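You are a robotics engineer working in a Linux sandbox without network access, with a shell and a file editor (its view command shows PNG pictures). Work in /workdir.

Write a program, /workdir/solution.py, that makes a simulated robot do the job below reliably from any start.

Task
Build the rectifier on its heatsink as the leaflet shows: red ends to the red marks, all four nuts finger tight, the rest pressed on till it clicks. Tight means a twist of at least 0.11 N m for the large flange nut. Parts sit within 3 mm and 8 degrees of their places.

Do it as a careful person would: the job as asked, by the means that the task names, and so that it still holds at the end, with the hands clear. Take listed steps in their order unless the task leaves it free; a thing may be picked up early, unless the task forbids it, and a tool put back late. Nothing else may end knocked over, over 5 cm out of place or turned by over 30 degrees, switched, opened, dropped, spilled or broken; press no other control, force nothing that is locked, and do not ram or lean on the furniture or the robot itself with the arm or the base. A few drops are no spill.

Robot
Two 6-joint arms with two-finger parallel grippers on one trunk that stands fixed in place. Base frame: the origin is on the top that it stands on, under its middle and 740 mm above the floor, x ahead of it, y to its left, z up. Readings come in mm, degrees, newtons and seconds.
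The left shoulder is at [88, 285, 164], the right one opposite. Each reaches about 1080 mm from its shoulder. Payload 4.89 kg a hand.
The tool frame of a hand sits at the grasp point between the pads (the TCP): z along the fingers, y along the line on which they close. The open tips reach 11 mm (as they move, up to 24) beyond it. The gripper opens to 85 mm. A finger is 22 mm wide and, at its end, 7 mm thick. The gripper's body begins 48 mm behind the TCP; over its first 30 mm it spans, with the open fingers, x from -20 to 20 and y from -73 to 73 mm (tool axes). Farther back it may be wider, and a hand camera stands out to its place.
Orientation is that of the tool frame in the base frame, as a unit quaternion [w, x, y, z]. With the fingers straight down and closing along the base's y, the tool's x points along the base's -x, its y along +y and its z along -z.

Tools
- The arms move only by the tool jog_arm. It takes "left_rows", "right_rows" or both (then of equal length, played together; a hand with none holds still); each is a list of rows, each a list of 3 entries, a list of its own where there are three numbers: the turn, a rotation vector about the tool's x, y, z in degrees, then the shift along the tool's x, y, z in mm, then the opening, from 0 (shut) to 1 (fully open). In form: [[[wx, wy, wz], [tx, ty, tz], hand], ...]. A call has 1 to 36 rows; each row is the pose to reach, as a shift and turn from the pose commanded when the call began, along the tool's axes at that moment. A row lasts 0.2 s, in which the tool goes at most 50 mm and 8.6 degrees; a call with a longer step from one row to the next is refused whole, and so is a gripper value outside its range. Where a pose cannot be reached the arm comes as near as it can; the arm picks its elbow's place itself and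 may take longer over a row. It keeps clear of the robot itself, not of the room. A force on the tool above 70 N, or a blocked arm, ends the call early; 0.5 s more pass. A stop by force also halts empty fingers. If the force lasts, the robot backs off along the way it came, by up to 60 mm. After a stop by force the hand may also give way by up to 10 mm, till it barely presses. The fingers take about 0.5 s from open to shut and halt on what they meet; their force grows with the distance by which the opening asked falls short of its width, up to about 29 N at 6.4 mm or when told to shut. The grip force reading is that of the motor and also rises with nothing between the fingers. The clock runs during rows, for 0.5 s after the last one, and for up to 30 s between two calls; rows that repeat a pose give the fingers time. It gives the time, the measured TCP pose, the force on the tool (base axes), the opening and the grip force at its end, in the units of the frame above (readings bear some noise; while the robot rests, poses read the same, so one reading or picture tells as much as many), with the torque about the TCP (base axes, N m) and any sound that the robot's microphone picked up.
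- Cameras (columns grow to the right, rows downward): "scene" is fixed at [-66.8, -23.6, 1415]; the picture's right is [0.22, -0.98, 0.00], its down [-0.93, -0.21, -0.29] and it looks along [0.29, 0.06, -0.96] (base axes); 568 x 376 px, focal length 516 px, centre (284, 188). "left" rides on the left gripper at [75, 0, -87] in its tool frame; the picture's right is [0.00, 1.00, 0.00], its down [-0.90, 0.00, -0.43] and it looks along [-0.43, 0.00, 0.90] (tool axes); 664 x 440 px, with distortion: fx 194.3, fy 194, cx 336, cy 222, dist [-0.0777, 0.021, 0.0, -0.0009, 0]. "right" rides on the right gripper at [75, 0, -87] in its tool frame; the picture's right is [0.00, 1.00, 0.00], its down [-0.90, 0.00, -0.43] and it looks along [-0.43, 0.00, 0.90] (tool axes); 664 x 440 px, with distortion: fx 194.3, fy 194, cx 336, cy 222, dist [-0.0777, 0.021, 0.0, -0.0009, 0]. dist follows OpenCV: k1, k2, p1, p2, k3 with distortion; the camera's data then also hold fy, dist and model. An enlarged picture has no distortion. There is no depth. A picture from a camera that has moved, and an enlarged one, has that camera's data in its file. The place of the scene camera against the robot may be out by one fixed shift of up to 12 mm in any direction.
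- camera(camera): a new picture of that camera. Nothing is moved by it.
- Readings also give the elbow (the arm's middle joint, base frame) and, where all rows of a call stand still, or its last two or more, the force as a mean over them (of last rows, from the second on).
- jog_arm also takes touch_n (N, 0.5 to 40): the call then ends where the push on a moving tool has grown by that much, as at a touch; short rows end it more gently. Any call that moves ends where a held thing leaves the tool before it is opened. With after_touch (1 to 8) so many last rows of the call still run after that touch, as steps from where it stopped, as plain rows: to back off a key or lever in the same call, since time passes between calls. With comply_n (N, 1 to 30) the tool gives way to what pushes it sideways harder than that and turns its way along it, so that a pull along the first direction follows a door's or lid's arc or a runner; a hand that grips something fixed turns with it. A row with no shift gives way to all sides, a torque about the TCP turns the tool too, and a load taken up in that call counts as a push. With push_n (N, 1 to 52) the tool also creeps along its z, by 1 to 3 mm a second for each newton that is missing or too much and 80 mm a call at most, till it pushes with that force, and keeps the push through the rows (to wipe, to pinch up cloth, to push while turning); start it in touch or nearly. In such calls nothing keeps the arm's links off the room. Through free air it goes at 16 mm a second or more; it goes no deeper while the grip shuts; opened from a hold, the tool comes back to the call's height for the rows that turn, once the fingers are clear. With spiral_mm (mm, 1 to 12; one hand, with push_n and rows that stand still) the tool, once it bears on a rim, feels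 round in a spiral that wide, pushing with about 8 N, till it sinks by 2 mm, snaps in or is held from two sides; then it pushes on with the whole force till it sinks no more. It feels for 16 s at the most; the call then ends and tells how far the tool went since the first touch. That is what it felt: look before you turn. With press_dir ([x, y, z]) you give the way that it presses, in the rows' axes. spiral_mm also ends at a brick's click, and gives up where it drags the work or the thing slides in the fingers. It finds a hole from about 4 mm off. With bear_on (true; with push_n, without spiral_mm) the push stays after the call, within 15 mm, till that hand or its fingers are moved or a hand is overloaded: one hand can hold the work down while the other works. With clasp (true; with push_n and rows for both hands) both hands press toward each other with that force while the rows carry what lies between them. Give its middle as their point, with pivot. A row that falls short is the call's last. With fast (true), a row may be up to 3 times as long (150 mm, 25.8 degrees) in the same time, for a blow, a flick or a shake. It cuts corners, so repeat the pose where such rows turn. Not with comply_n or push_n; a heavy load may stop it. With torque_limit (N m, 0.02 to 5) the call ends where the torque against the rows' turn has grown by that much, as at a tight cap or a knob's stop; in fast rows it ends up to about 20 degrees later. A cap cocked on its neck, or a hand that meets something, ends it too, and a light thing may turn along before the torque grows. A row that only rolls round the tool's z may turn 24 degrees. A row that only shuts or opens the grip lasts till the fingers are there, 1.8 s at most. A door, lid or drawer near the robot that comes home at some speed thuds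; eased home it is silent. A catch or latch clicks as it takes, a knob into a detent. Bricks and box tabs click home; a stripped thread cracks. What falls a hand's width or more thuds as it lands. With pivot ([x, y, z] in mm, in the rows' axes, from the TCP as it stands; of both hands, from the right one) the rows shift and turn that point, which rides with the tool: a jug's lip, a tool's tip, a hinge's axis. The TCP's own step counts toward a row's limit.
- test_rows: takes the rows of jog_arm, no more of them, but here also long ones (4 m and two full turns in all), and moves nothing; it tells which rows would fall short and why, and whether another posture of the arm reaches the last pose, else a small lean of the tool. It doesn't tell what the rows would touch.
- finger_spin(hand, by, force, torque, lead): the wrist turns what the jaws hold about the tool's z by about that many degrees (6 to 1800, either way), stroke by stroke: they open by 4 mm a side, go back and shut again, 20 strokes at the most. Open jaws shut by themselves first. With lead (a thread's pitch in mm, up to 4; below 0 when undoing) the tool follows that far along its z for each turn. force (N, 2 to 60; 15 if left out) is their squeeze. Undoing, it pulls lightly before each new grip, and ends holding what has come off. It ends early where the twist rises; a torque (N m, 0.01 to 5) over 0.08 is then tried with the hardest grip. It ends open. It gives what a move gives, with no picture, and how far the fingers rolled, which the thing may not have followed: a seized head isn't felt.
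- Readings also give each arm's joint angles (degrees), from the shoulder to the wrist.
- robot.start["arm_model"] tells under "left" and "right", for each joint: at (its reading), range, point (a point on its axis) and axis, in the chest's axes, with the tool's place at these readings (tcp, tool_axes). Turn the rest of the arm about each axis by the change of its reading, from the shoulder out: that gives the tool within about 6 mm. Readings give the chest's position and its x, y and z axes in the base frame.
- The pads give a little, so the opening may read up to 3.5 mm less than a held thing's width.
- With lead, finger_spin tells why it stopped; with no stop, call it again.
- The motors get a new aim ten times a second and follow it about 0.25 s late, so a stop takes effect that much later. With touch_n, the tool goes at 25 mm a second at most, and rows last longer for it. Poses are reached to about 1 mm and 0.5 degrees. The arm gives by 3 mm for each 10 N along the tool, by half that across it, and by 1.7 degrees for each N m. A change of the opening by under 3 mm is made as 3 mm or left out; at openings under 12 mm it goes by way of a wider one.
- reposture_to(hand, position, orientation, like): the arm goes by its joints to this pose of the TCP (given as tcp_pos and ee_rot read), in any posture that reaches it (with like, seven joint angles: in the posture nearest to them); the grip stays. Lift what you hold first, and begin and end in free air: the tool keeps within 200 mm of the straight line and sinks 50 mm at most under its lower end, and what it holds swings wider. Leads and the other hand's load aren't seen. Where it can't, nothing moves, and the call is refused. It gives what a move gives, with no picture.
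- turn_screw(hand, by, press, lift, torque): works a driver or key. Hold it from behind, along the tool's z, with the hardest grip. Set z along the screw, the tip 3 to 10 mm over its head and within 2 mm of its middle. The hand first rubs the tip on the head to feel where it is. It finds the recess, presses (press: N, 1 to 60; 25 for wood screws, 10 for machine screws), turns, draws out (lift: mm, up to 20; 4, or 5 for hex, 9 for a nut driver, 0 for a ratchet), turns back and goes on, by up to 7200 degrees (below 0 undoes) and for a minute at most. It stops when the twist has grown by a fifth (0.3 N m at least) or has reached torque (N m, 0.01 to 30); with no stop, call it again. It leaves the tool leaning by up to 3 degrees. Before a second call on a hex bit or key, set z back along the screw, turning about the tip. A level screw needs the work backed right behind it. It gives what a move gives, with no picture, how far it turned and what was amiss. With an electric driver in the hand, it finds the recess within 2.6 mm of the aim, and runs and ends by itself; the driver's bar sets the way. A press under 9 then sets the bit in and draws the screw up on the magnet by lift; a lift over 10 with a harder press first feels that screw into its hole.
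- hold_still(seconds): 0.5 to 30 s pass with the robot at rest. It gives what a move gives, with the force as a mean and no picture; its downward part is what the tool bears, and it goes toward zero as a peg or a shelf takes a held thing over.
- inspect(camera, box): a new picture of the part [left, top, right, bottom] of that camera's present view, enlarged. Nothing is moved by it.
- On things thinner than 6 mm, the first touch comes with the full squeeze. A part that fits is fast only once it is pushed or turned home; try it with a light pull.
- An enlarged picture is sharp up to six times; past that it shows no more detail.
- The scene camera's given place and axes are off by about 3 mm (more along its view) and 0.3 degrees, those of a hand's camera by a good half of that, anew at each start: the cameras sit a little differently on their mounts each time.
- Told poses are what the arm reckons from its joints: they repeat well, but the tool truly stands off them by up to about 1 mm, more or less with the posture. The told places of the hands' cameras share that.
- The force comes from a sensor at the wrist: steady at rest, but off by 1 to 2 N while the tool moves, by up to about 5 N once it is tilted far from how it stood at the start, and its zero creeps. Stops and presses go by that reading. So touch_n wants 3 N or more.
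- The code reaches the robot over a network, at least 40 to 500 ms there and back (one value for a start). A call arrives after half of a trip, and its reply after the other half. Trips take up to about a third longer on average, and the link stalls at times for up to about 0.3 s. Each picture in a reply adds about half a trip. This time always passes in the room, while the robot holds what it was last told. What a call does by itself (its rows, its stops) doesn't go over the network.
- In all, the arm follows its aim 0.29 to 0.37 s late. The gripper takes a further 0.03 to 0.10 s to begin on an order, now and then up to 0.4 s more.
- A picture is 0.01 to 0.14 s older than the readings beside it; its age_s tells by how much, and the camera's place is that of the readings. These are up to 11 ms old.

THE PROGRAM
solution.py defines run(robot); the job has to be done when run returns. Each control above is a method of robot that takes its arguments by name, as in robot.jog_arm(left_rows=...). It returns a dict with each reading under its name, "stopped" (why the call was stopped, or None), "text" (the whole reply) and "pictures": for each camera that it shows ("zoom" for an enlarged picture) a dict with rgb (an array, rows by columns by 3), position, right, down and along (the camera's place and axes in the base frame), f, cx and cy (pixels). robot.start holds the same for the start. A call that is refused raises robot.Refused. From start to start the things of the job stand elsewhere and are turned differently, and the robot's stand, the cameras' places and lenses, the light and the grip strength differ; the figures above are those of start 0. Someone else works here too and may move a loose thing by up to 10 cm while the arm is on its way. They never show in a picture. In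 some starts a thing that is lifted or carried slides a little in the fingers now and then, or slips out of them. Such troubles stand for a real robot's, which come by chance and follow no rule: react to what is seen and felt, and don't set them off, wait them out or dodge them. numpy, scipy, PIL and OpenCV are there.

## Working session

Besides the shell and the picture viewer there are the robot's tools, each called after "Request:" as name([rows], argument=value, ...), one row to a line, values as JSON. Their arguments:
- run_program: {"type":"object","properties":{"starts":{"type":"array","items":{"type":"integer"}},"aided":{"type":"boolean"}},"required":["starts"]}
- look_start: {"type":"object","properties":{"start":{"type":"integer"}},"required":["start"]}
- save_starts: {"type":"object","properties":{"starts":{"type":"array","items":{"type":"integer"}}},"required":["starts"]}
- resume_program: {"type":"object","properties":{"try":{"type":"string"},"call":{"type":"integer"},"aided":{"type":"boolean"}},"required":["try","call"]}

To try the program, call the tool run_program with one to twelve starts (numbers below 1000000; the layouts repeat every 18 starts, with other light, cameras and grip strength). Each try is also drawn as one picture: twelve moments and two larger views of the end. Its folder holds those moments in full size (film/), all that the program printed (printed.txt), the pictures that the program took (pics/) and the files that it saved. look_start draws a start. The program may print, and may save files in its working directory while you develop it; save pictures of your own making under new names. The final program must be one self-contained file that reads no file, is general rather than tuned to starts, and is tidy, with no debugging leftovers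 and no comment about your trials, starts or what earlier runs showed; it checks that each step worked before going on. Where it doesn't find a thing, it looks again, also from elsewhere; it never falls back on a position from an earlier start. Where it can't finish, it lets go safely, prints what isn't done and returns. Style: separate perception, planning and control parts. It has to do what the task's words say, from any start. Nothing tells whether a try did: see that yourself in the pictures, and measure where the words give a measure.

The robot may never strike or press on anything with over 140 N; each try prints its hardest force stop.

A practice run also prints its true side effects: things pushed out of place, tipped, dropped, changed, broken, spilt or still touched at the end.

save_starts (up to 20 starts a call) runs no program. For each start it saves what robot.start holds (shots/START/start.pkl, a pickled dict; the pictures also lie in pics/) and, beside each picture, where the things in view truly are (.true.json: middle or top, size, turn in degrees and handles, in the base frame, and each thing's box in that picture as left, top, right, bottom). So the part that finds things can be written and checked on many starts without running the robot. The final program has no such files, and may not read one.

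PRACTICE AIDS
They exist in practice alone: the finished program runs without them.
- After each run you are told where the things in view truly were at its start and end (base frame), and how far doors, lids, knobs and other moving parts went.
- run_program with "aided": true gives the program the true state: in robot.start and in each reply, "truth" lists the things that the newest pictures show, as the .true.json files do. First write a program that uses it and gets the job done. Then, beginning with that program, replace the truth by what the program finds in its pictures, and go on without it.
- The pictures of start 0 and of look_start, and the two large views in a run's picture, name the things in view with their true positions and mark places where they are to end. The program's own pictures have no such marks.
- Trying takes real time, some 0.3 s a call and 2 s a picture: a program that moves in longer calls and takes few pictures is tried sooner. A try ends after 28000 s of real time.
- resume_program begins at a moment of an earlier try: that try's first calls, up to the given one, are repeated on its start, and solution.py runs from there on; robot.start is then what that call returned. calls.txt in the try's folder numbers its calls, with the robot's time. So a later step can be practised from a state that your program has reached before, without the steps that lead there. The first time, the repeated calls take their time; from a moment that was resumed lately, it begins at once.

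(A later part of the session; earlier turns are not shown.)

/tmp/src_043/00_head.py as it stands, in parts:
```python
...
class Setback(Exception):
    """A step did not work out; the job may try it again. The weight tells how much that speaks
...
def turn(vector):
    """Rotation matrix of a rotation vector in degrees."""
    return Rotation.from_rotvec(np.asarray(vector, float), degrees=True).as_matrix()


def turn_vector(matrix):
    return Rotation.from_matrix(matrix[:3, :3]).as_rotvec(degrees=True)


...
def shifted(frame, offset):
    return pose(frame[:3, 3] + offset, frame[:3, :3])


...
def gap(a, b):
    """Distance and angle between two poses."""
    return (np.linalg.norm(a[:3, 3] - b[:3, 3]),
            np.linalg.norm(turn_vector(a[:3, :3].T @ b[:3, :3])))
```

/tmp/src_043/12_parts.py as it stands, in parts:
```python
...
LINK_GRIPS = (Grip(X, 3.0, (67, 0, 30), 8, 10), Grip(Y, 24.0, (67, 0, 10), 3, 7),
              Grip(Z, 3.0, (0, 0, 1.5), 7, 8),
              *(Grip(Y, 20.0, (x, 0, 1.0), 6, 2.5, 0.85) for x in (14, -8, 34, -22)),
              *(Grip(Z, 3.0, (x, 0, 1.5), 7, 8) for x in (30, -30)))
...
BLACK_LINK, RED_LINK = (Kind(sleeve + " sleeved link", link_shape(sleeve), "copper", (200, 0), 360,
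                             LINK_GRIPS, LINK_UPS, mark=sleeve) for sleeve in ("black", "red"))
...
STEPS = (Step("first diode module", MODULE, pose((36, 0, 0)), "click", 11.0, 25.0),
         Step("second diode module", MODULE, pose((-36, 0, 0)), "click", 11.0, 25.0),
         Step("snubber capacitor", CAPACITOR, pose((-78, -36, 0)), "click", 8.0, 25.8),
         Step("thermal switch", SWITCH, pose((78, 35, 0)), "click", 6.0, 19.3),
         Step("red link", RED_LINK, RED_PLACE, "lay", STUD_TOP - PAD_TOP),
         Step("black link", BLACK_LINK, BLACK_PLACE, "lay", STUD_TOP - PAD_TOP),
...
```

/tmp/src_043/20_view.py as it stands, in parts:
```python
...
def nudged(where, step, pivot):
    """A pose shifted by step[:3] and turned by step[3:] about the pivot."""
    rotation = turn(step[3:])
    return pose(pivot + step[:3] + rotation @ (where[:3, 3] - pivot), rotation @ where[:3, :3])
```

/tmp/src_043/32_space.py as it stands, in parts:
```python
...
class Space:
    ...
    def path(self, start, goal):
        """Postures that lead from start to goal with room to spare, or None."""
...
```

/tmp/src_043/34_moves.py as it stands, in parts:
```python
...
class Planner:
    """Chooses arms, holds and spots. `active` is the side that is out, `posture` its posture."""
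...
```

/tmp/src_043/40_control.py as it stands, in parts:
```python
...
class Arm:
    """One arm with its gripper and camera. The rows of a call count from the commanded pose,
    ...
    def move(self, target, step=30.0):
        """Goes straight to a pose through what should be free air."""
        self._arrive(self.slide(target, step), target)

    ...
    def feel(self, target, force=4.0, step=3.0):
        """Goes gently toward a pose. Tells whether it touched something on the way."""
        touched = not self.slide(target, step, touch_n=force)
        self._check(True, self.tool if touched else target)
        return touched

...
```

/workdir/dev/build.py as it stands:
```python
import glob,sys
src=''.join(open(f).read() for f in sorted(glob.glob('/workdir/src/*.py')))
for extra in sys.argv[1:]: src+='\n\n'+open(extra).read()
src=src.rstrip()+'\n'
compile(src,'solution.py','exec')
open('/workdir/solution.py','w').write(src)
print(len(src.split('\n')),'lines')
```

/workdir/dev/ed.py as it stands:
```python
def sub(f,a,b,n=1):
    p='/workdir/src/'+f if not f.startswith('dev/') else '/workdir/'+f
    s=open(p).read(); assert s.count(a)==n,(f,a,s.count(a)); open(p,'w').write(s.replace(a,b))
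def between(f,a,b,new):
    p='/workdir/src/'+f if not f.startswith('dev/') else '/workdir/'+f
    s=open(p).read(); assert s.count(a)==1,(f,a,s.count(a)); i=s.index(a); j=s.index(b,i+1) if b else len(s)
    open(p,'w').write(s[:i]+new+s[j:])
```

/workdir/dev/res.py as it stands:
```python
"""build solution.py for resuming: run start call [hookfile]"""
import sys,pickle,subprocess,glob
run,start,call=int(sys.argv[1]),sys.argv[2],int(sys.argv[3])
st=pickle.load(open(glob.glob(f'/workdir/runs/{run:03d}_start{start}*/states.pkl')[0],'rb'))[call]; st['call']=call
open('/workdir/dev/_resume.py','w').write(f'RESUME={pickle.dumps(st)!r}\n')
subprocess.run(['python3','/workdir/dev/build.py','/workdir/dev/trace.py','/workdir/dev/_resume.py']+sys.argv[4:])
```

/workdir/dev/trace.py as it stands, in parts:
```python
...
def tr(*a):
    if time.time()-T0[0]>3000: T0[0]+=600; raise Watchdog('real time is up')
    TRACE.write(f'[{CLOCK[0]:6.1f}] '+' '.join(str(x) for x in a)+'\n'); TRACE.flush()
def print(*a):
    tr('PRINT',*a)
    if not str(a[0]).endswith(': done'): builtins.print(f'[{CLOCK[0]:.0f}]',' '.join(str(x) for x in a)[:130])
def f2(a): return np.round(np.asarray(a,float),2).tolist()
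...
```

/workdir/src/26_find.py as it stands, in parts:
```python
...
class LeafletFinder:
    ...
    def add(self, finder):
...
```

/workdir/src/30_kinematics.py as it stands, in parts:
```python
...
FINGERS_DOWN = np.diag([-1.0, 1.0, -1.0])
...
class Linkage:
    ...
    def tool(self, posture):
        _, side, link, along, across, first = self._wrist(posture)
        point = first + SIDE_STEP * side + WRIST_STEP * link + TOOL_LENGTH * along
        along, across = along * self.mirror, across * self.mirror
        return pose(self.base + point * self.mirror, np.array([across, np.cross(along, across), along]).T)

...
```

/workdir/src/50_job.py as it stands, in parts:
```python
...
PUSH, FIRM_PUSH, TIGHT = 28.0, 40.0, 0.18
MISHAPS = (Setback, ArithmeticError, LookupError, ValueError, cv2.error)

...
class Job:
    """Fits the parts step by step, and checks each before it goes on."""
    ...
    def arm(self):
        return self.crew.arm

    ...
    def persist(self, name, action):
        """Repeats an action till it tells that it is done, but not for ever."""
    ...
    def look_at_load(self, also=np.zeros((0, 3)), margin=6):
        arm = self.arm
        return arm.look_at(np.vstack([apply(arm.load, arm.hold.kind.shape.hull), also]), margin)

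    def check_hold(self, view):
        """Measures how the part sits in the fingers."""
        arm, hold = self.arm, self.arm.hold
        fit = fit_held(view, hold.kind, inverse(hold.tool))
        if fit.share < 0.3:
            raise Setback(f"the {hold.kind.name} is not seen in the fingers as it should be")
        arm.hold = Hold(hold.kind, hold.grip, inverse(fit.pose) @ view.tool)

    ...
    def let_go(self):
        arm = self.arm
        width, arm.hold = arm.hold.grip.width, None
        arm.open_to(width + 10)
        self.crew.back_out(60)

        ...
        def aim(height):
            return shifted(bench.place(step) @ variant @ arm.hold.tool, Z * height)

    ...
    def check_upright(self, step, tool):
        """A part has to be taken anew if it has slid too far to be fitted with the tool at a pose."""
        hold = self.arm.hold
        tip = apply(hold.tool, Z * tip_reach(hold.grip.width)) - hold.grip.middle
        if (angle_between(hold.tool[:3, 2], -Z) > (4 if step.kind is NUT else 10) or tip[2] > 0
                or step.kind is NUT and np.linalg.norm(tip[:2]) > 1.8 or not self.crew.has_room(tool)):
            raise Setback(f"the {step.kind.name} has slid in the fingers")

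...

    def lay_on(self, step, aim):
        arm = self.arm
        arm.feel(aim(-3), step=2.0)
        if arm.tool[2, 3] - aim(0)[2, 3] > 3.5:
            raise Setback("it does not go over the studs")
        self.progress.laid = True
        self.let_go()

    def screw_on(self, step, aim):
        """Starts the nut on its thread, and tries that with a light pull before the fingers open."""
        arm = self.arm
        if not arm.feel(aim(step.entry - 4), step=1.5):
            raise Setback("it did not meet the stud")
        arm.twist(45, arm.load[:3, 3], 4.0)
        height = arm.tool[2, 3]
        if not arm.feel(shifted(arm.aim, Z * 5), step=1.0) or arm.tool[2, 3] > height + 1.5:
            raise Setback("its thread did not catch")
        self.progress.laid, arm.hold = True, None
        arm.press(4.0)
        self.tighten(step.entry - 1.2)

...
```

View /workdir/v/seq.png

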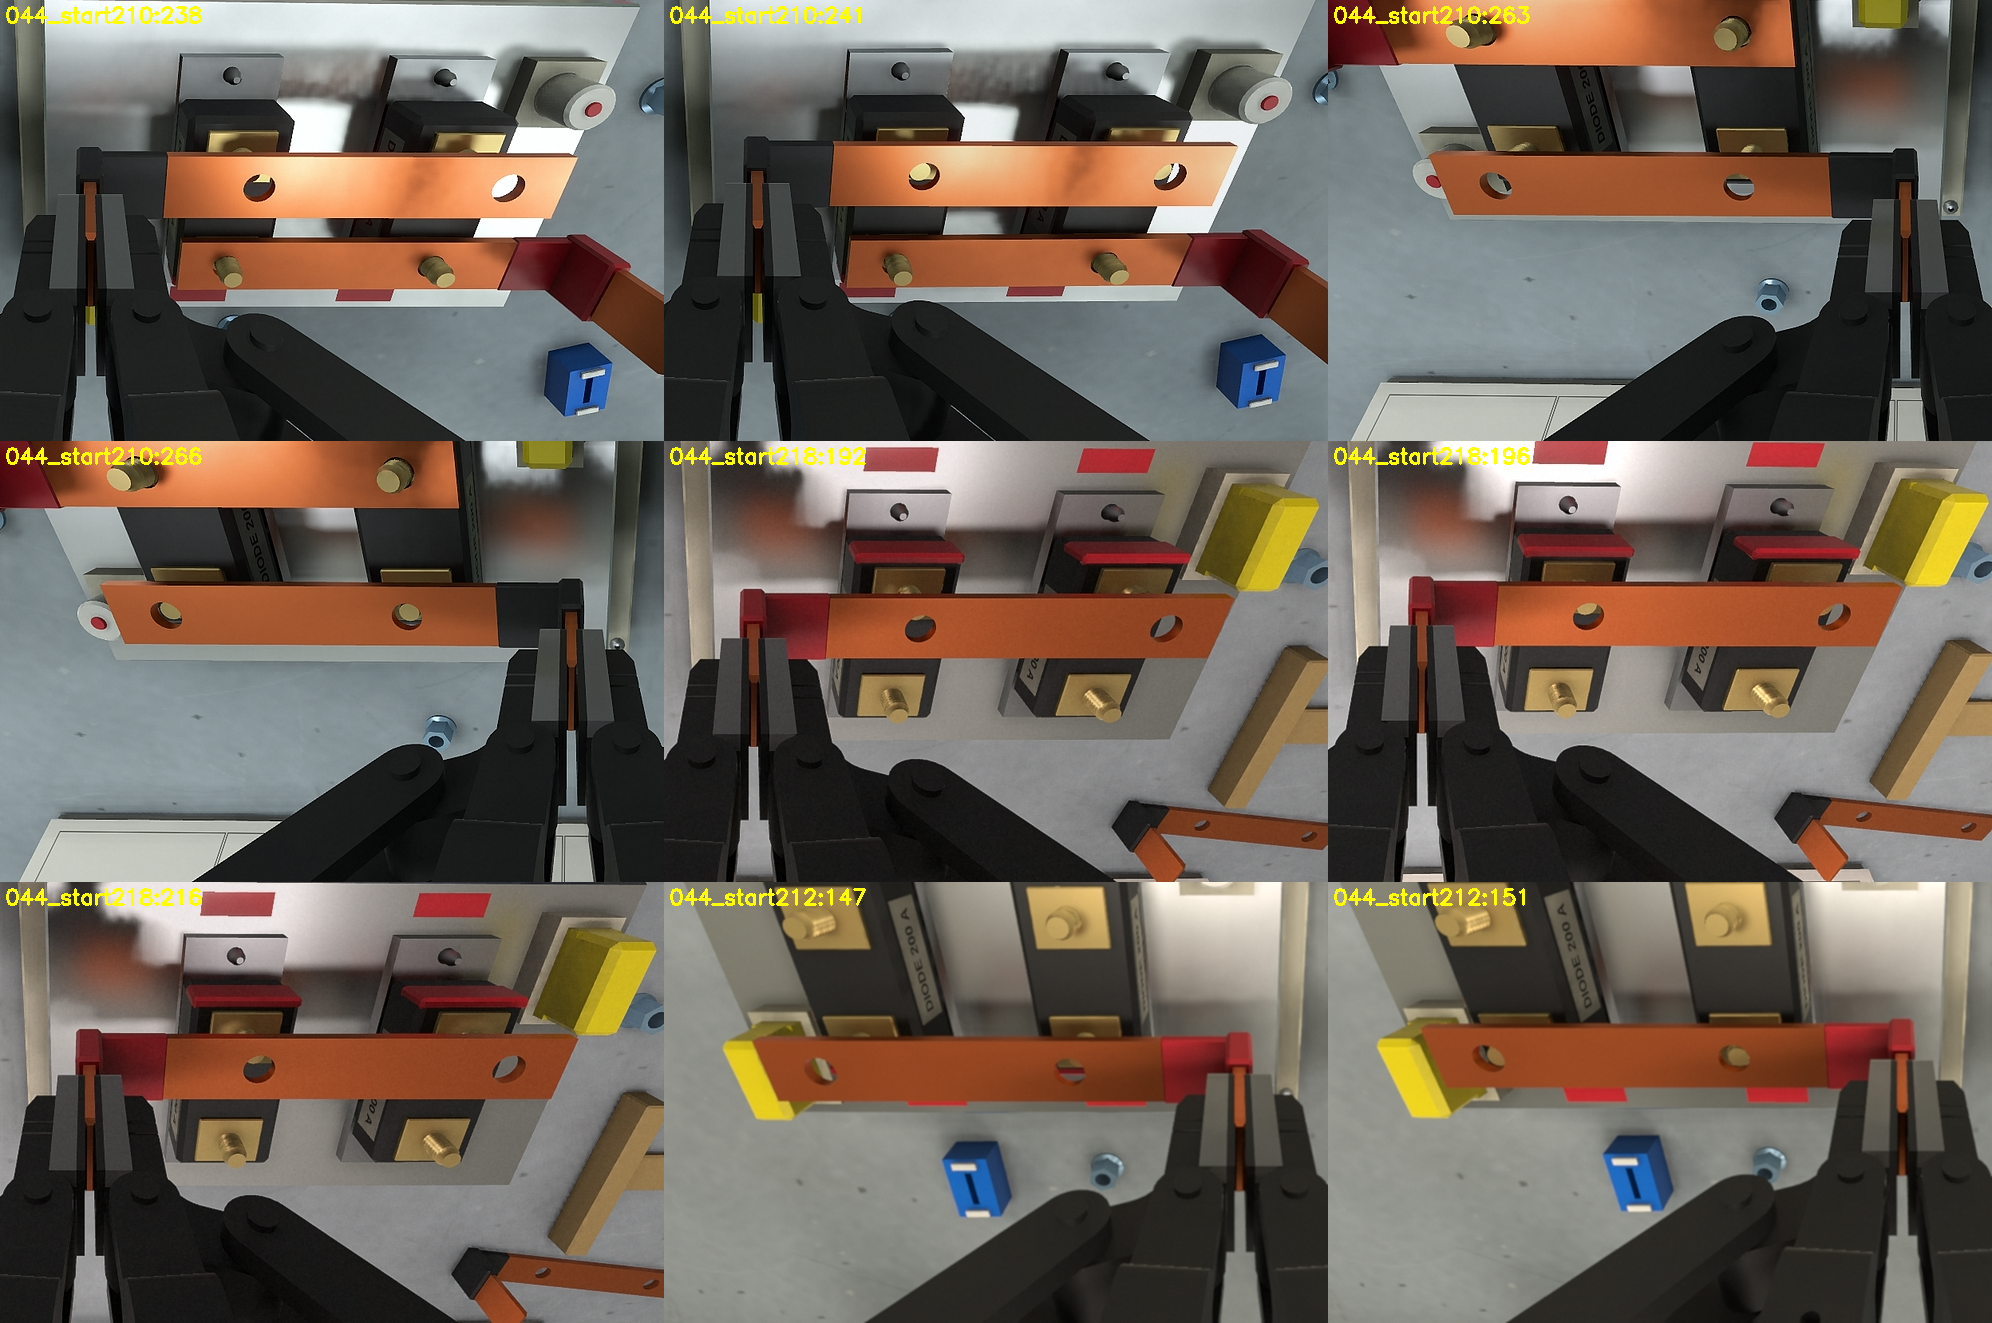

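```bash
cd /workdir; cat > dev/h_lay.py <<'EOF'
class Enough(BaseException): pass
def HOOK(job):
    lay=Job.lay_on
    def l(self,step,aim):
        global VERBOSE
        VERBOSE=True
        tr('LAY aim',f2(aim(0)[:3,3]),'tool',f2(self.arm.tool[:3,3]),'F',f2(self.arm.force),'hold',f2(self.arm.hold.tool[:3,3]),f2(turn_vector(self.arm.hold.tool[:3,:3]@FINGERS_DOWN)),'mount',f2(self.arm.mount[:3,3]),f2(turn_vector(self.arm.mount)))
        try: lay(self,step,aim)
        except Setback:
            tr(self.arm.reply['text']); raise
        finally: VERBOSE=False
    Job.lay_on=l
    job.persist("the heatsink", job.find_heatsink); job.persist("the survey", job.survey)
    for step in STEPS[job.bench.done:6]: job.persist(step.name, functools.partial(job.attempt, step))
EOF
python3 dev/build.py dev/trace.py dev/h_lay.py
```

```text
2951 lines
```

Request:
run_program(starts=[210,212,218])

```text
start 210: the program ran to its end; ended at 368 s after 225 calls; force stops 0; side effects: none; picture: runs/045_start210/film.png
truly, at the start (base frame, mm): red sleeved link middle [470.0, 91.0, 28.0], turned 107.0 degrees; black sleeved link middle [232.0, 358.0, 29.0], turned -2.0 degrees; diode module middle [415.0, 492.0, 18.0], turned 11.0 degrees; large flange nut middle [333.0, -51.0, 6.0], turned 174.0 degrees; diode module middle [126.0, 122.0, 18.0], turned 29.0 degrees; large flange nut middle [373.0, -113.0, 6.0], turned 55.0 degrees; large flange nut middle [196.0, 125.0, 6.0], turned -87.0 degrees; terminal boot middle [237.0, -133.0, 14.0], turned -156.0 degrees; current sensor middle [162.0, -78.0, 9.0], turned -72.0 degrees; thermal switch middle [382.0, -16.0, 10.0], turned 38.0 degrees; snubber capacitor middle [180.0, 36.0, 13.0], turned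 51.0 degrees; leaflet middle [622.0, 106.0, 133.0], turned -90.0 degrees; finned heatsink middle [315.0, 125.0, 33.0], turned -90.0 degrees; link rest middle [333.0, 316.0, 7.0], turned -87.0 degrees; amp meter middle [330.0, -450.0, 12.0], turned -96.0 degrees; vent grille middle [415.0, -500.0, 8.0], turned -87.0 degrees
truly, at the end (base frame, mm): red sleeved link middle [294.0, 107.0, 93.0], turned -90.0 degrees; black sleeved link middle [334.0, 143.0, 93.0], turned 90.0 degrees; diode module middle [315.0, 89.0, 64.0], turned -90.0 degrees; large flange nut middle [333.0, -51.0, 6.0], turned 174.0 degrees; large flange nut middle [456.0, 139.0, 6.0], turned -156.0 degrees; diode module middle [315.0, 161.0, 64.0], turned -90.0 degrees; large flange nut middle [373.0, -113.0, 6.0], turned 55.0 degrees; large flange nut middle [196.0, 125.0, 6.0], turned -87.0 degrees; terminal boot middle [237.0, -133.0, 14.0], turned -156.0 degrees; current sensor middle [162.0, -78.0, 9.0], turned -72.0 degrees; thermal switch middle [350.0, 47.0, 56.0], turned 100.0 degrees; snubber capacitor middle [279.0, 203.0, 59.0], turned 90.0 degrees; finned heatsink middle [315.0, 125.0, 33.0], turned -90.0 degrees; link rest middle [333.0, 316.0, 7.0], turned -87.0 degrees; leaflet middle [622.0, 106.0, 133.0], turned -90.0 degrees
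[329] black link: the part has left the fingers

start 212: the program ran to its end; ended at 236 s after 149 calls; force stops 0; side effects: none; picture: runs/045_start212/film.png
truly, at the start (base frame, mm): red sleeved link middle [236.0, 241.0, 21.0], turned 175.0 degrees; black sleeved link middle [454.0, 276.0, 21.0], turned -152.0 degrees; diode module middle [152.0, -205.0, 18.0], turned 158.0 degrees; large flange nut middle [434.0, -142.0, 6.0], turned 1.0 degrees; large flange nut middle [462.0, -257.0, 6.0], turned 58.0 degrees; diode module middle [197.0, 74.0, 18.0], turned 3.0 degrees; large flange nut middle [185.0, -89.0, 6.0], turned 50.0 degrees; large flange nut middle [524.0, -361.0, 6.0], turned -60.0 degrees; terminal boot middle [336.0, -313.0, 14.0], turned 59.0 degrees; current sensor middle [183.0, -22.0, 9.0], turned 90.0 degrees; thermal switch middle [343.0, -276.0, 10.0], turned 16.0 degrees; snubber capacitor middle [408.0, -227.0, 13.0], turned 49.0 degrees; leaflet middle [601.0, -87.0, 133.0], turned -90.0 degrees; link rest middle [410.0, 160.0, 7.0], turned -90.0 degrees; finned heatsink middle [315.0, -75.0, 33.0], turned -90.0 degrees
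truly, at the end (base frame, mm): red sleeved link middle [295.0, -93.0, 93.0], turned -90.0 degrees; black sleeved link middle [335.0, -56.0, 93.0], turned 90.0 degrees; diode module middle [315.0, -39.0, 64.0], turned -90.0 degrees; large flange nut middle [434.0, -142.0, 6.0], turned 1.0 degrees; large flange nut middle [462.0, -257.0, 6.0], turned 58.0 degrees; diode module middle [315.0, -111.0, 64.0], turned -90.0 degrees; large flange nut middle [185.0, -89.0, 6.0], turned 50.0 degrees; large flange nut middle [524.0, -361.0, 6.0], turned -60.0 degrees; terminal boot middle [336.0, -313.0, 14.0], turned 59.0 degrees; current sensor middle [183.0, -22.0, 9.0], turned 90.0 degrees; thermal switch middle [350.0, -153.0, 56.0], turned 46.0 degrees; snubber capacitor middle [279.0, 3.0, 59.0], turned -90.0 degrees; finned heatsink middle [315.0, -75.0, 33.0], turned -90.0 degrees; link rest middle [410.0, 160.0, 7.0], turned -90.0 degrees; leaflet middle [601.0, -87.0, 133.0], turned -90.0 degrees

start 218: the program ran to its end; ended at 298 s after 162 calls; force stops 0; side effects: none; picture: runs/045_start218/film.png
truly, at the start (base frame, mm): red sleeved link middle [226.0, 363.0, 21.0], turned -14.0 degrees; black sleeved link middle [489.0, 233.0, 21.0], turned -98.0 degrees; diode module middle [125.0, 74.0, 18.0], turned 143.0 degrees; diode module middle [280.0, 285.0, 18.0], turned -90.0 degrees; large flange nut middle [265.0, -117.0, 6.0], turned 43.0 degrees; terminal boot middle [421.0, -164.0, 14.0], turned 169.0 degrees; thermal switch middle [492.0, -69.0, 10.0], turned 3.0 degrees; snubber capacitor middle [466.0, -16.0, 13.0], turned -128.0 degrees; leaflet middle [629.0, 25.0, 133.0], turned -90.0 degrees; vent grille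 middle [415.0, -600.0, 8.0], turned -87.0 degrees; link rest middle [410.0, 260.0, 7.0], turned -90.0 degrees; amp meter middle [330.0, -550.0, 12.0], turned -96.0 degrees; leaflet middle [629.0, -795.0, 133.0], turned -90.0 degrees; finned heatsink middle [315.0, 25.0, 33.0], turned -90.0 degrees; large knob middle [330.0, -635.0, 9.0], turned -65.0 degrees
truly, at the end (base frame, mm): red sleeved link middle [295.0, 7.0, 93.0], turned -90.0 degrees; black sleeved link middle [334.0, 43.0, 93.0], turned 90.0 degrees; diode module middle [315.0, 62.0, 64.0], turned -90.0 degrees; large flange nut middle [214.0, -189.0, 6.0], turned 172.0 degrees; large flange nut middle [316.0, 195.0, 6.0], turned 67.0 degrees; diode module middle [315.0, -10.0, 64.0], turned -90.0 degrees; large flange nut middle [142.0, -171.0, 6.0], turned -22.0 degrees; large flange nut middle [265.0, -117.0, 6.0], turned 43.0 degrees; terminal boot middle [421.0, -164.0, 14.0], turned 169.0 degrees; current sensor middle [153.0, -276.0, 9.0], turned 46.0 degrees; thermal switch middle [350.0, -52.0, 56.0], turned 64.0 degrees; snubber capacitor middle [279.0, 104.0, 59.0], turned 90.0 degrees; finned heatsink middle [315.0, 26.0, 33.0], turned -90.0 degrees; link rest middle [410.0, 260.0, 7.0], turned -90.0 degrees; leaflet middle [629.0, 25.0, 133.0], turned -90.0 degrees
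```

```bash
cd /workdir; for s in 210 212 218; do echo == $s; grep -B4 -A5 "LAY aim" runs/045_start$s/trace.txt | cut -c1-260 | sed 's/head pan tilt.*//' ; done
```

```text
== 210
[ 293.2]  work 92 0.74 1850 ([-1.62, 1.37, 0.16], [0.1, -0.04, 0.03]) [314.0, 125.0, 45.91]
[ 293.2]  held 93 0.82 ([-0.2, 0.05, 3.6], [-0.07, -0.7, 0.04])
[ 296.8]  held 94 0.85 ([0.03, 0.01, -0.03], [-0.03, -0.09, -0.0])
[ 296.8]  work 94 0.74 1040 ([0.19, 0.21, -0.35], [0.02, 0.03, 0.0]) [314.19, 125.22, 45.56]
[ 298.9] LAY aim [293.12, 40.22, 119.52] tool [292.9, 40.5, 136.5] F [0.2, -0.2, -0.3] hold [67.1, -0.92, 48.07] [0.4, 0.81, -90.07] mount [-1.1, -0.2, 0.15] [-0.01, 0.03, 0.03]
[ 302.0]   #186 jog_arm l 10 {'touch_n': 4.0} [293.3, 40.0, 120.4] F [0.2, 0.5, -0.2] w 2.8 stopped in row 10 (left hand): the force on the tool changed by as much as was asked; the 
[ 303.4]   #187 jog_arm l 1 {} [293.3, 39.9, 120.5] F [0.2, 0.7, 0.4] w 12.9 
[ 304.9]   #188 jog_arm l 3 {} [291.7, 40.1, 180.5] F [-0.5, -0.3, -0.4] w 12.9 
[ 304.9]  work 95 0.65 1824 ([-0.1, -0.12, 0.3], [-0.03, 0.03, -0.06]) [314.09, 125.1, 45.86]
[ 304.9]  placed 95 0.61 ([0.03, 0.08, 0.93], [-0.08, -0.01, -0.17])
--
[ 356.0]  held 108 0.92 ([-0.03, 0.01, 0.04], [0.09, -0.02, 0.03])
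[ 356.0]  placed 107 0.91 ([-0.25, -0.17, 0.27], [0.12, 0.02, -0.16])
[ 359.3]  held 109 0.91 ([-0.03, -0.01, 0.07], [-0.04, -0.05, -0.05])
[ 359.3]  work 109 0.84 1561 ([0.35, -0.03, 0.36], [0.02, 0.01, -0.03]) [314.13, 125.09, 46.11]
[ 361.4] LAY aim [333.96, 210.43, 116.39] tool [333.9, 210.4, 132.9] F [0.5, -0.8, -0.8] hold [67.27, 0.65, 44.69] [0.36, 0.49, 90.33] mount [-0.92, 1.14, -0.62] [-0.02, 0.04, -0.06]
[ 364.3]   #222 jog_arm r 10 {'touch_n': 4.0} [333.9, 210.9, 116.5] F [-0.3, -0.2, 0.4] w 2.8 stopped in row 10 (right hand): the force on the tool changed by as much as was asked; the
[ 365.7]   #223 jog_arm r 1 {} [333.9, 210.8, 116.5] F [-0.3, -0.2, 0.2] w 12.9 
[ 367.3]   #224 jog_arm r 3 {} [334.0, 210.9, 176.8] F [-0.4, -0.4, 0.1] w 12.9 
[ 367.3]  work 110 0.7 2282 ([-0.36, -0.32, -0.27], [0.0, -0.02, 0.06]) [313.77, 124.77, 45.84]
[ 367.3]  placed 110 0.85 ([-0.39, -0.35, 0.56], [0.21, -0.01, -0.12])
== 212
[ 195.6]  work 40 0.76 1866 ([0.61, 0.1, 0.25], [0.15, 0.0, 0.06]) [315.78, -74.71, 45.99]
[ 195.6]  held 41 0.84 ([0.08, 0.05, 0.01], [-0.07, 0.07, -0.02])
[ 197.8]  held 42 0.84 ([-0.06, 0.02, 0.09], [0.05, -0.09, 0.04])
[ 197.8]  work 42 0.76 1086 ([-0.22, -0.24, 0.05], [0.03, 0.1, 0.04]) [315.55, -74.94, 46.04]
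[ 199.5] LAY aim [295.2, -160.16, 116.51] tool [295.1, -159.5, 133.6] F [0.0, 0.3, -0.3] hold [67.1, -0.39, 44.81] [-0.27, 0.2, -90.12] mount [-1.03, 1.2, -1.95] [-0.01, -0.01, 0.03]
[ 202.3]   #127 jog_arm r 10 {'touch_n': 4.0} [294.8, -160.3, 116.6] F [0.4, -0.2, 1.5] w 2.7 stopped in row 10 (right hand): the force on the tool changed by as much as was asked; the
[ 204.2]   #128 jog_arm r 1 {} [294.8, -160.3, 116.6] F [0.1, 0.0, 0.8] w 12.8 
[ 205.6]   #129 jog_arm r 3 {} [294.3, -160.5, 177.5] F [-0.2, 0.1, 0.5] w 12.8 
[ 205.6]  work 43 0.64 1871 ([0.08, -0.14, -0.2], [0.01, 0.06, -0.01]) [315.63, -75.08, 45.84]
[ 205.6]  placed 43 0.58 ([-0.04, 0.17, 0.5], [-0.02, -0.08, 0.03])
--
[ 225.1]  held 48 0.88 ([-0.19, 0.1, 0.35], [0.18, 0.01, 0.16])
[ 225.1]  placed 47 0.88 ([-0.18, -0.09, 0.24], [0.12, -0.34, 0.03])
[ 228.1]  held 49 0.85 ([-0.03, 0.01, 0.05], [0.06, 0.05, 0.04])
[ 228.1]  work 49 0.72 864 ([0.2, 0.07, 0.05], [-0.06, 0.02, 0.0]) [314.38, -74.71, 46.04]
[ 229.9] LAY aim [333.22, 10.15, 117.75] tool [333.2, 10.2, 134.4] F [-0.2, -0.5, -0.3] hold [66.79, 1.25, 46.01] [-0.07, -0.23, -89.86] mount [-1.03, 1.2, -1.95] [-0.01, -0.01, 0.03]
[ 232.8]   #146 jog_arm r 10 {'touch_n': 4.0} [333.5, 10.4, 117.1] F [-0.4, -0.2, 1.1] w 2.7 stopped in row 10 (right hand): the force on the tool changed by as much as was asked; the
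[ 234.1]   #147 jog_arm r 1 {} [333.5, 10.4, 117.1] F [-0.2, 0.1, 1.0] w 12.8 
[ 235.5]   #148 jog_arm r 3 {} [333.5, 10.2, 177.3] F [0.3, 0.3, 0.0] w 12.8 
[ 235.5]  work 50 0.63 1692 ([-0.16, -0.5, -0.17], [-0.05, -0.02, -0.02]) [314.22, -75.21, 45.87]
[ 235.5]  placed 50 0.7 ([0.09, 0.39, 0.31], [-0.02, -0.01, -0.09])
== 218
[ 248.4]  work 53 0.76 1871 ([0.68, -0.1, -0.47], [-0.06, -0.0, 0.08]) [314.75, 25.53, 45.68]
[ 248.4]  held 54 0.91 ([0.05, 0.0, -0.01], [0.12, 0.06, 0.07])
[ 251.5]  held 55 0.92 ([0.05, -0.03, -0.05], [0.04, -0.08, 0.01])
[ 251.5]  work 55 0.77 1596 ([0.09, -0.31, -0.27], [-0.01, 0.02, -0.02]) [314.83, 25.22, 45.41]
[ 253.6] LAY aim [295.74, -60.0, 115.35] tool [295.9, -60.0, 131.9] F [-0.6, -0.1, -0.5] hold [67.29, 0.85, 44.05] [0.23, 0.66, 90.31] mount [-0.95, -0.6, -0.97] [-0.03, 0.07, -0.02]
[ 256.5]   #139 jog_arm r 10 {'touch_n': 4.0} [295.8, -60.1, 116.8] F [0.4, 0.1, 0.6] w 2.8 stopped in row 10 (right hand): the force on the tool changed by as much as was asked; the
[ 258.0]   #140 jog_arm r 1 {} [295.7, -60.1, 116.8] F [0.3, 0.0, 0.6] w 12.9 
[ 259.5]   #141 jog_arm r 2 {} [295.7, -61.0, 176.9] F [0.1, 0.0, 0.2] w 12.9 
[ 259.5]  work 56 0.68 2339 ([0.13, 0.19, 0.13], [0.02, 0.03, 0.0]) [314.96, 25.41, 45.54]
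[ 259.5]  placed 56 0.9 ([0.0, -0.39, 0.76], [-0.26, -0.1, -0.09])
--
[ 284.2]  held 61 0.91 ([0.02, -0.04, 4.56], [0.26, -0.62, 0.04])
[ 284.2]  placed 60 0.94 ([0.15, -0.21, 0.21], [-0.21, -0.01, 0.21])
[ 288.8]  held 62 0.89 ([0.04, 0.0, -0.04], [0.05, -0.05, 0.01])
[ 288.8]  work 62 0.8 1529 ([0.31, 0.17, 0.31], [-0.0, 0.03, 0.02]) [314.71, 25.43, 46.14]
[ 291.0] LAY aim [334.07, 110.88, 120.22] tool [334.1, 111.0, 136.8] F [0.2, 0.2, -0.6] hold [67.36, 0.95, 48.47] [0.1, 0.95, 90.3] mount [-0.95, -0.6, -0.97] [-0.03, 0.07, -0.02]
[ 294.1]   #159 jog_arm r 10 {'touch_n': 4.0} [334.0, 111.3, 120.6] F [-0.1, 0.1, 1.1] w 2.8 stopped in row 10 (right hand): the force on the tool changed by as much as was asked; the
[ 295.6]   #160 jog_arm r 1 {} [334.0, 111.2, 120.6] F [-0.1, -0.2, 0.6] w 12.9 
[ 297.1]   #161 jog_arm r 2 {} [334.1, 111.0, 180.7] F [0.0, 0.1, 0.1] w 12.9 
[ 297.1]  work 63 0.67 2295 ([-0.14, 0.05, -0.05], [-0.01, 0.01, -0.06]) [314.57, 25.48, 46.1]
[ 297.1]  placed 63 0.81 ([-0.64, -0.4, 0.92], [0.19, -0.06, 0.1])
```

```bash
cd /workdir; for f in runs/029_start123 runs/031_start129 runs/031_start131 runs/041_start11; do echo == $f; grep -B7 "PRINT.*does not go over" $f/trace.txt | cut -c1-250| sed 's/head pan tilt.*//' ; done
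```

```text
== runs/029_start123
[ 193.3]   #120 jog_arm r 7 {'touch_n': 7.0} [364.2, 124.1, 44.8] F [0.1, 0.9, 0.7] w 19.6 
[ 195.9]  held 49 0.89 ([0.36, 0.06, 0.01], [0.27, 0.05, 0.19])
[ 198.7]  work 50 0.77 1882 ([0.68, -1.68, -0.4], [0.02, -0.11, 0.12]) [265.78, 174.3, 45.07]
[ 198.7]  held 51 0.9 ([0.03, 0.02, -0.02], [0.14, -0.11, 0.03])
[ 200.8]  held 52 0.9 ([0.07, 0.02, -0.05], [0.08, -0.09, 0.02])
[ 200.8]  work 52 0.76 1616 ([0.18, 0.2, -0.04], [0.02, 0.0, -0.04]) [265.96, 174.5, 45.03]
[ 204.3]   #130 jog_arm r 10 {'touch_n': 4.0} [246.9, 89.4, 126.5] F [0.2, 1.3, -0.5] w 2.9 stopped in row 6 (right hand): the force on the tool changed by as much as was asked; the 
[ 204.3] PRINT red link: it does not go over the studs
== runs/031_start129
[ 287.2]   #158 jog_arm r 7 {'touch_n': 7.0} [384.4, 272.2, 44.4] F [0.7, -0.3, -0.1] w 18.9 
[ 290.5]  held 61 0.85 ([0.14, 0.0, 0.42], [-0.14, 0.13, -0.07])
[ 295.8]  work 62 0.71 2288 ([0.22, -0.3, 0.51], [-0.09, 0.18, -0.03]) [314.27, -75.21, 45.82]
[ 295.8]  held 63 0.71 ([0.88, 0.3, 1.14], [-0.05, 1.3, 0.12])
[ 299.0]  held 64 0.75 ([-0.38, 0.12, 0.62], [-0.24, 0.12, -0.15])
[ 299.0]  work 64 0.69 875 ([0.06, 0.16, -0.24], [-0.04, 0.08, 0.03]) [314.32, -75.05, 45.58]
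[ 303.2]   #168 jog_arm r 10 {'touch_n': 4.0} [334.4, 10.0, 129.9] F [0.0, -0.4, -1.4] w 2.9 stopped in row 5 (right hand): the force on the tool changed by as much as was asked; the 
[ 303.2] PRINT black link: it does not go over the studs
== runs/031_start131
[ 254.1]   #166 jog_arm r 5 {'touch_n': 7.0} [151.4, 53.4, 28.0] F [0.4, 0.2, 0.1] w 40.3 
[ 256.8]  held 85 0.81 ([0.25, -0.1, 0.02], [-0.01, -0.07, 0.09])
[ 259.0]  work 86 0.79 813 ([0.48, -0.43, 0.18], [0.04, -0.01, -0.17]) [315.34, 125.17, 46.74]
[ 259.0]  held 87 0.81 ([0.11, -0.04, -0.1], [-0.07, 0.02, 0.03])
[ 261.5]  held 88 0.84 ([-0.04, 0.04, -0.03], [-0.0, -0.02, -0.03])
[ 261.5]  work 88 0.84 649 ([-0.17, -0.03, 0.19], [-0.0, 0.02, -0.03]) [315.16, 125.13, 46.93]
[ 265.4]   #176 jog_arm r 10 {'touch_n': 4.0} [294.9, 40.7, 110.0] F [0.2, 0.9, -0.1] w 23.9 stopped in row 5 (right hand): the force on the tool changed by as much as was asked; the 
[ 265.4] PRINT red link: it does not go over the studs
== runs/041_start11
[ 510.6]   #292 jog_arm r 7 {'touch_n': 7.0} [320.7, 117.6, 44.7] F [-0.1, 0.5, 0.0] w 18.9 
[ 513.2]  held 131 0.94 ([-0.37, 0.07, -0.27], [0.31, -0.05, 0.05])
[ 518.5]  work 132 0.73 1715 ([0.03, -0.55, 0.32], [-0.12, -0.06, 0.02]) [314.66, -75.92, 45.65]
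[ 518.5]  held 133 0.92 ([0.03, -0.01, -0.0], [0.11, -0.02, 0.03])
[ 520.2]  held 134 0.92 ([0.02, -0.02, -0.02], [0.01, -0.08, -0.02])
[ 520.2]  work 134 0.71 1500 ([-0.03, 0.2, 0.22], [-0.04, -0.02, 0.0]) [314.64, -75.72, 45.87]
[ 523.2]   #302 jog_arm r 10 {'touch_n': 4.0} [335.5, 10.1, 125.9] F [0.6, 0.8, -1.2] w 2.8 stopped in row 6 (right hand): the force on the tool changed by as much as was asked; the 
[ 523.2] PRINT black link: it does not go over the studs
```

```bash
cd /workdir; cat > dev/h_lay2.py <<'EOF'
def HOOK(job):
    lay=Job.lay_on
    def l(self,step,aim):
        arm=self.arm; seat=aim(0)[2,3]
        builtins.print(step.name,'grip',step.kind.grips.index(arm.hold.grip))
        for r in (1.0,1.6,2.2):
            line=f'r={r}: '
            for a in (0,90,180,270):
                off=turn(Z*a)@X*r
                arm.move(shifted(aim(step.entry+6),off))
                target=shifted(aim(-3),off); hs=[]
                for k in range(4):
                    arm.feel(target,step=2.0)
                    d=arm.tool[:3,3]-aim(0)[:3,3]; hs.append(f'{d[0]:.1f},{d[1]:.1f},{d[2]:.0f}')
                    if d[2]<3.5: break
                    target=shifted(arm.tool,Z*(seat-3-arm.tool[2,3]))
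                line+=f'[{a}: '+' '.join(hs)+'] '
                arm.move(shifted(arm.tool,Z*(seat+step.entry+6-arm.tool[2,3])),5.0)
                before=arm.hold.tool
                self.check_hold(self.look_at_load())
                g=gap(before,arm.hold.tool)
                if g[0]>1 or g[1]>1: line+=f'slid {g[0]:.1f} {g[1]:.1f} '
            builtins.print(line)
        arm.move(aim(step.entry+6))
        lay(self,step,aim)
    Job.lay_on=l
    for step in STEPS[job.bench.done:6]: job.persist(step.name, functools.partial(job.attempt, step))
EOF
grep "== attempt" runs/045_start212/trace.txt; python3 dev/res.py 45 212 $(grep "== attempt red" runs/045_start212/trace.txt | head -1 | awk '{print $NF}') dev/h_lay2.py
```

```text
[  20.1] == attempt first diode module after call 21
[  61.8] == attempt second diode module after call 41
[ 112.4] == attempt snubber capacitor after call 72
[ 143.8] == attempt thermal switch after call 91
[ 172.4] == attempt red link after call 110
[ 205.6] == attempt black link after call 130
2967 lines
```

Request:
resume_program(try="045_start212", call=110)

```text
start 212: the program ran to its end; ended at 419 s after 182 calls; force stops 0; side effects: none; picture: runs/046_start212/film.png
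truly, at the start (base frame, mm): red sleeved link middle [236.0, 241.0, 21.0], turned 175.0 degrees; black sleeved link middle [454.0, 276.0, 21.0], turned -152.0 degrees; diode module middle [152.0, -205.0, 18.0], turned 158.0 degrees; large flange nut middle [434.0, -142.0, 6.0], turned 1.0 degrees; large flange nut middle [462.0, -257.0, 6.0], turned 58.0 degrees; diode module middle [197.0, 74.0, 18.0], turned 3.0 degrees; large flange nut middle [185.0, -89.0, 6.0], turned 50.0 degrees; large flange nut middle [524.0, -361.0, 6.0], turned -60.0 degrees; terminal boot middle [336.0, -313.0, 14.0], turned 59.0 degrees; current sensor middle [183.0, -22.0, 9.0], turned 90.0 degrees; thermal switch middle [343.0, -276.0, 10.0], turned 16.0 degrees; snubber capacitor middle [408.0, -227.0, 13.0], turned 49.0 degrees; leaflet middle [601.0, -87.0, 133.0], turned -90.0 degrees; link rest middle [410.0, 160.0, 7.0], turned -90.0 degrees; finned heatsink middle [315.0, -75.0, 33.0], turned -90.0 degrees
truly, at the end (base frame, mm): red sleeved link middle [295.0, -93.0, 93.0], turned -90.0 degrees; black sleeved link middle [335.0, -57.0, 93.0], turned 90.0 degrees; diode module middle [315.0, -39.0, 64.0], turned -90.0 degrees; large flange nut middle [434.0, -142.0, 6.0], turned 1.0 degrees; large flange nut middle [462.0, -257.0, 6.0], turned 58.0 degrees; diode module middle [315.0, -111.0, 64.0], turned -90.0 degrees; large flange nut middle [185.0, -89.0, 6.0], turned 50.0 degrees; large flange nut middle [524.0, -361.0, 6.0], turned -60.0 degrees; terminal boot middle [336.0, -313.0, 14.0], turned 59.0 degrees; current sensor middle [183.0, -22.0, 9.0], turned 90.0 degrees; thermal switch middle [350.0, -153.0, 56.0], turned 46.0 degrees; snubber capacitor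 middle [279.0, 3.0, 59.0], turned -90.0 degrees; finned heatsink middle [315.0, -75.0, 33.0], turned -90.0 degrees; link rest middle [410.0, 160.0, 7.0], turned -90.0 degrees; leaflet middle [601.0, -87.0, 133.0], turned -90.0 degrees
red link grip 0
r=1.0: [0: 1.3,0.1,11 1.3,-0.1,11 1.5,-0.2,11 1.5,-0.3,11] [90: 0.0,0.9,10 0.1,1.0,0] [180: -1.3,0.0,0] [270: -0.2,-0.6,0] 
r=1.6: [0: 1.2,0.0,10 0.9,-0.3,5 1.1,-0.4,0] [90: 1.1,1.4,10 1.0,1.2,10 0.9,0.9,9 0.5,1.1,8] [180: -1.2,-0.3,0] [270: -0.1,-1.4,11 -0.0,-1.0,10 -0.4,-0.5,0] 
r=2.2: [0: 2.7,-0.8,11 2.9,-1.0,11 2.7,-0.9,10 2.7,-1.0,11] [90: 0.1,2.8,11 0.2,2.7,11 0.2,2.6,11 0.2,2.4,11] [180: -1.9,0.1,11 -1.9,0.0,11 -1.8,-0.1,11 -1.8,-0.1,11] [270: 0.4,-1.7,11 0.6,-1.8,11 0.6,-1.9,11 0.7,-1.9,11] 
black link grip 0
r=1.0: [0: 1.5,-0.2,10 1.6,0.0,10 1.7,0.2,10 1.7,0.2,10] [90: -0.5,0.6,0] [180: -1.1,0.6,0] [270: 0.1,-1.1,10 -0.1,-0.8,0] 
r=1.6: [0: 1.6,-0.1,10 1.5,-0.5,10 1.5,-0.4,10 1.6,-0.3,10] [90: -0.0,0.1,9 -0.2,0.6,-0] [180: -2.0,-0.0,10 -1.3,0.4,10 -1.2,0.6,-0] [270: -0.3,-1.5,10 -0.5,-1.4,3] 
r=2.2: [0: 2.4,-0.2,10 2.5,-0.1,10 2.5,0.1,10 2.6,0.3,10] [90: -0.0,2.0,11 0.1,2.4,11 -0.0,2.0,11 -0.0,2.2,11] [180: -1.9,-0.3,0] [270: -0.5,-2.2,11 -0.4,-2.0,10 -0.3,-1.9,10 -0.3,-2.0,10]
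```

```bash
cd /workdir; cp -r src /tmp/src_044; cat > /tmp/e.py <<'EOF'
import sys; sys.path.insert(0,'/workdir/dev')
from ed import *
between('50_job.py','    def lay_on(self, step, aim):','    def screw_on(','''    def lay_on(self, step, aim):
        """Lowers the link over the studs. Where it bears on their tops, it is tried a little aside."""
        arm = self.arm
        for offset in ASIDE:
            arm.move(shifted(aim(step.entry + 5), offset))
            arm.feel(shifted(aim(-3), offset), step=2.0)
            if arm.tool[2, 3] - aim(0)[2, 3] < 3.5:
                break
            self.check_hold(self.look_at_load())
            self.check_upright(step, aim(0))
        else:
            raise Setback("it does not go over the studs", 1)
        self.progress.laid = True
        self.let_go()

''')
sub('50_job.py','''MISHAPS = (''','''ASIDE = (np.zeros(3), *(turn(Z * angle) @ X * 1.2 for angle in (180, 60, 300, 120, 0, 240)))
MISHAPS = (''')
EOF
python3 /tmp/e.py
cat > dev/h_lay3.py <<'EOF'
def HOOK(job):
    lay=Job.lay_on; st=Planner._station
    def station(self,side,parking,hold,*a,**k):
        if hold.kind is BLACK_LINK and hold.grip is LINK_GRIPS[0]: return math.inf,None
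        return st(self,side,parking,hold,*a,**k)
    Planner._station=station
    feel=Arm.feel; N=[0]
    def f(self,*a,**k): N[0]+=1; return feel(self,*a,**k)
    Arm.feel=f
    seen=set()
    def l(self,step,aim):
        arm=self.arm; seat=aim(0)[2,3]
        builtins.print(step.name,'grip',step.kind.grips.index(arm.hold.grip))
        if step.name not in seen:
            seen.add(step.name)
            self.let_go=lambda:None
            try:
              for r,yaw in ((1.4,0),(1.9,0),(0.7,0.6)):
                line=f'r={r} yaw={yaw}: '
                for a in (0,90,180,270) if not yaw else (45,225):
                    off=turn(Z*a)@X*r; N[0]=0; before=arm.hold.tool
                    try: lay(self,step,lambda h:nudged(aim(h),np.r_[off,0,0,yaw],aim(h)[:3,3])); line+=f'[{a}: {N[0]}] '
                    except Setback as e: line+=f'[{a}: {N[0]} {e}] '
                    self.progress.laid=False
                    arm.move(shifted(arm.tool,Z*(aim(0)[2,3]+step.entry+6-arm.tool[2,3])),5.0)
                    self.check_hold(self.look_at_load())
                    g=gap(before,arm.hold.tool)
                    if g[0]>1 or g[1]>1: line+=f'slid {g[0]:.1f} {g[1]:.1f} '
                builtins.print(line)
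            finally: del self.let_go; self.progress.laid=False
        lay(self,step,aim)
    Job.lay_on=l
    for step in STEPS[job.bench.done:6]: job.persist(step.name, functools.partial(job.attempt, step))
EOF
python3 dev/res.py 45 212 110 dev/h_lay3.py
```

```text
2981 lines
```

Request:
resume_program(try="045_start212", call=110)

```text
start 212: the program ran to its end; ended at 426 s after 204 calls; force stops 0; side effects: none; picture: runs/047_start212/film.png
truly, at the start (base frame, mm): red sleeved link middle [236.0, 241.0, 21.0], turned 175.0 degrees; black sleeved link middle [454.0, 276.0, 21.0], turned -152.0 degrees; diode module middle [152.0, -205.0, 18.0], turned 158.0 degrees; large flange nut middle [434.0, -142.0, 6.0], turned 1.0 degrees; large flange nut middle [462.0, -257.0, 6.0], turned 58.0 degrees; diode module middle [197.0, 74.0, 18.0], turned 3.0 degrees; large flange nut middle [185.0, -89.0, 6.0], turned 50.0 degrees; large flange nut middle [524.0, -361.0, 6.0], turned -60.0 degrees; terminal boot middle [336.0, -313.0, 14.0], turned 59.0 degrees; current sensor middle [183.0, -22.0, 9.0], turned 90.0 degrees; thermal switch middle [343.0, -276.0, 10.0], turned 16.0 degrees; snubber capacitor middle [408.0, -227.0, 13.0], turned 49.0 degrees; leaflet middle [601.0, -87.0, 133.0], turned -90.0 degrees; link rest middle [410.0, 160.0, 7.0], turned -90.0 degrees; finned heatsink middle [315.0, -75.0, 33.0], turned -90.0 degrees
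truly, at the end (base frame, mm): red sleeved link middle [295.0, -93.0, 93.0], turned -90.0 degrees; black sleeved link middle [334.0, -57.0, 93.0], turned 90.0 degrees; diode module middle [315.0, -39.0, 64.0], turned -90.0 degrees; large flange nut middle [434.0, -142.0, 6.0], turned 1.0 degrees; large flange nut middle [462.0, -257.0, 6.0], turned 58.0 degrees; diode module middle [315.0, -111.0, 64.0], turned -90.0 degrees; large flange nut middle [185.0, -89.0, 6.0], turned 50.0 degrees; large flange nut middle [524.0, -361.0, 6.0], turned -60.0 degrees; terminal boot middle [336.0, -313.0, 14.0], turned 59.0 degrees; current sensor middle [183.0, -22.0, 9.0], turned 90.0 degrees; thermal switch middle [350.0, -153.0, 56.0], turned 46.0 degrees; snubber capacitor middle [279.0, 3.0, 59.0], turned -90.0 degrees; finned heatsink middle [315.0, -75.0, 33.0], turned -90.0 degrees; link rest middle [410.0, 160.0, 7.0], turned -90.0 degrees; leaflet middle [601.0, -87.0, 133.0], turned -90.0 degrees
red link grip 0
r=1.4 yaw=0: [0: 2] [90: 2] [180: 1] [270: 3] 
r=1.9 yaw=0: [0: 2] [90: 4] [180: 1] [270: 5] 
r=0.7 yaw=0.6: [45: 1] [225: 1] 
black link grip 1
r=1.4 yaw=0: [0: 5] slid 1.1 1.6 [90: 2] [180: 3] slid 0.7 1.3 [270: 7 it does not go over the studs] slid 2.7 6.2 
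r=1.9 yaw=0: [0: 1 the black sleeved link has slid in the fingers] [90: 1 the black sleeved link has slid in the fingers] [180: 1 the black sleeved link has slid in the fingers] [270: 1 the black sleeved link has slid in the fingers] slid 0.5 1.2 
r=0.7 yaw=0.6: [45: 1 the black sleeved link has slid in the fingers] [225: 1] slid 2.6 6.8
```

```bash
cd /workdir; python3 dev/build.py; grep -c -i "hook\|trace\|truth\|pickle" solution.py; python3 /tmp/unused.py; diff /tmp/solution_044.py solution.py; awk 'length>120' solution.py | wc -l; cp solution.py /tmp/solution_048.py
```

```text
2851 lines
0
unused arg _candidates where 1946
unused arg _candidates obstacles 1946
2372a2373
> ASIDE = (np.zeros(3), *(turn(Z * angle) @ X * 1.2 for angle in (180, 60, 300, 120, 0, 240)))
2763a2765
>         """Lowers the link over the studs. Where it bears on their tops, it is tried a little aside."""
2765,2767c2767,2775
<         arm.feel(aim(-3), step=2.0)
<         if arm.tool[2, 3] - aim(0)[2, 3] > 3.5:
<             raise Setback("it does not go over the studs")
---
>         for offset in ASIDE:
>             arm.move(shifted(aim(step.entry + 5), offset))
>             arm.feel(shifted(aim(-3), offset), step=2.0)
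>             if arm.tool[2, 3] - aim(0)[2, 3] < 3.5:
>                 break
>             self.check_hold(self.look_at_load())
>             self.check_upright(step, aim(0))
>         else:
>             raise Setback("it does not go over the studs", 1)
0
```

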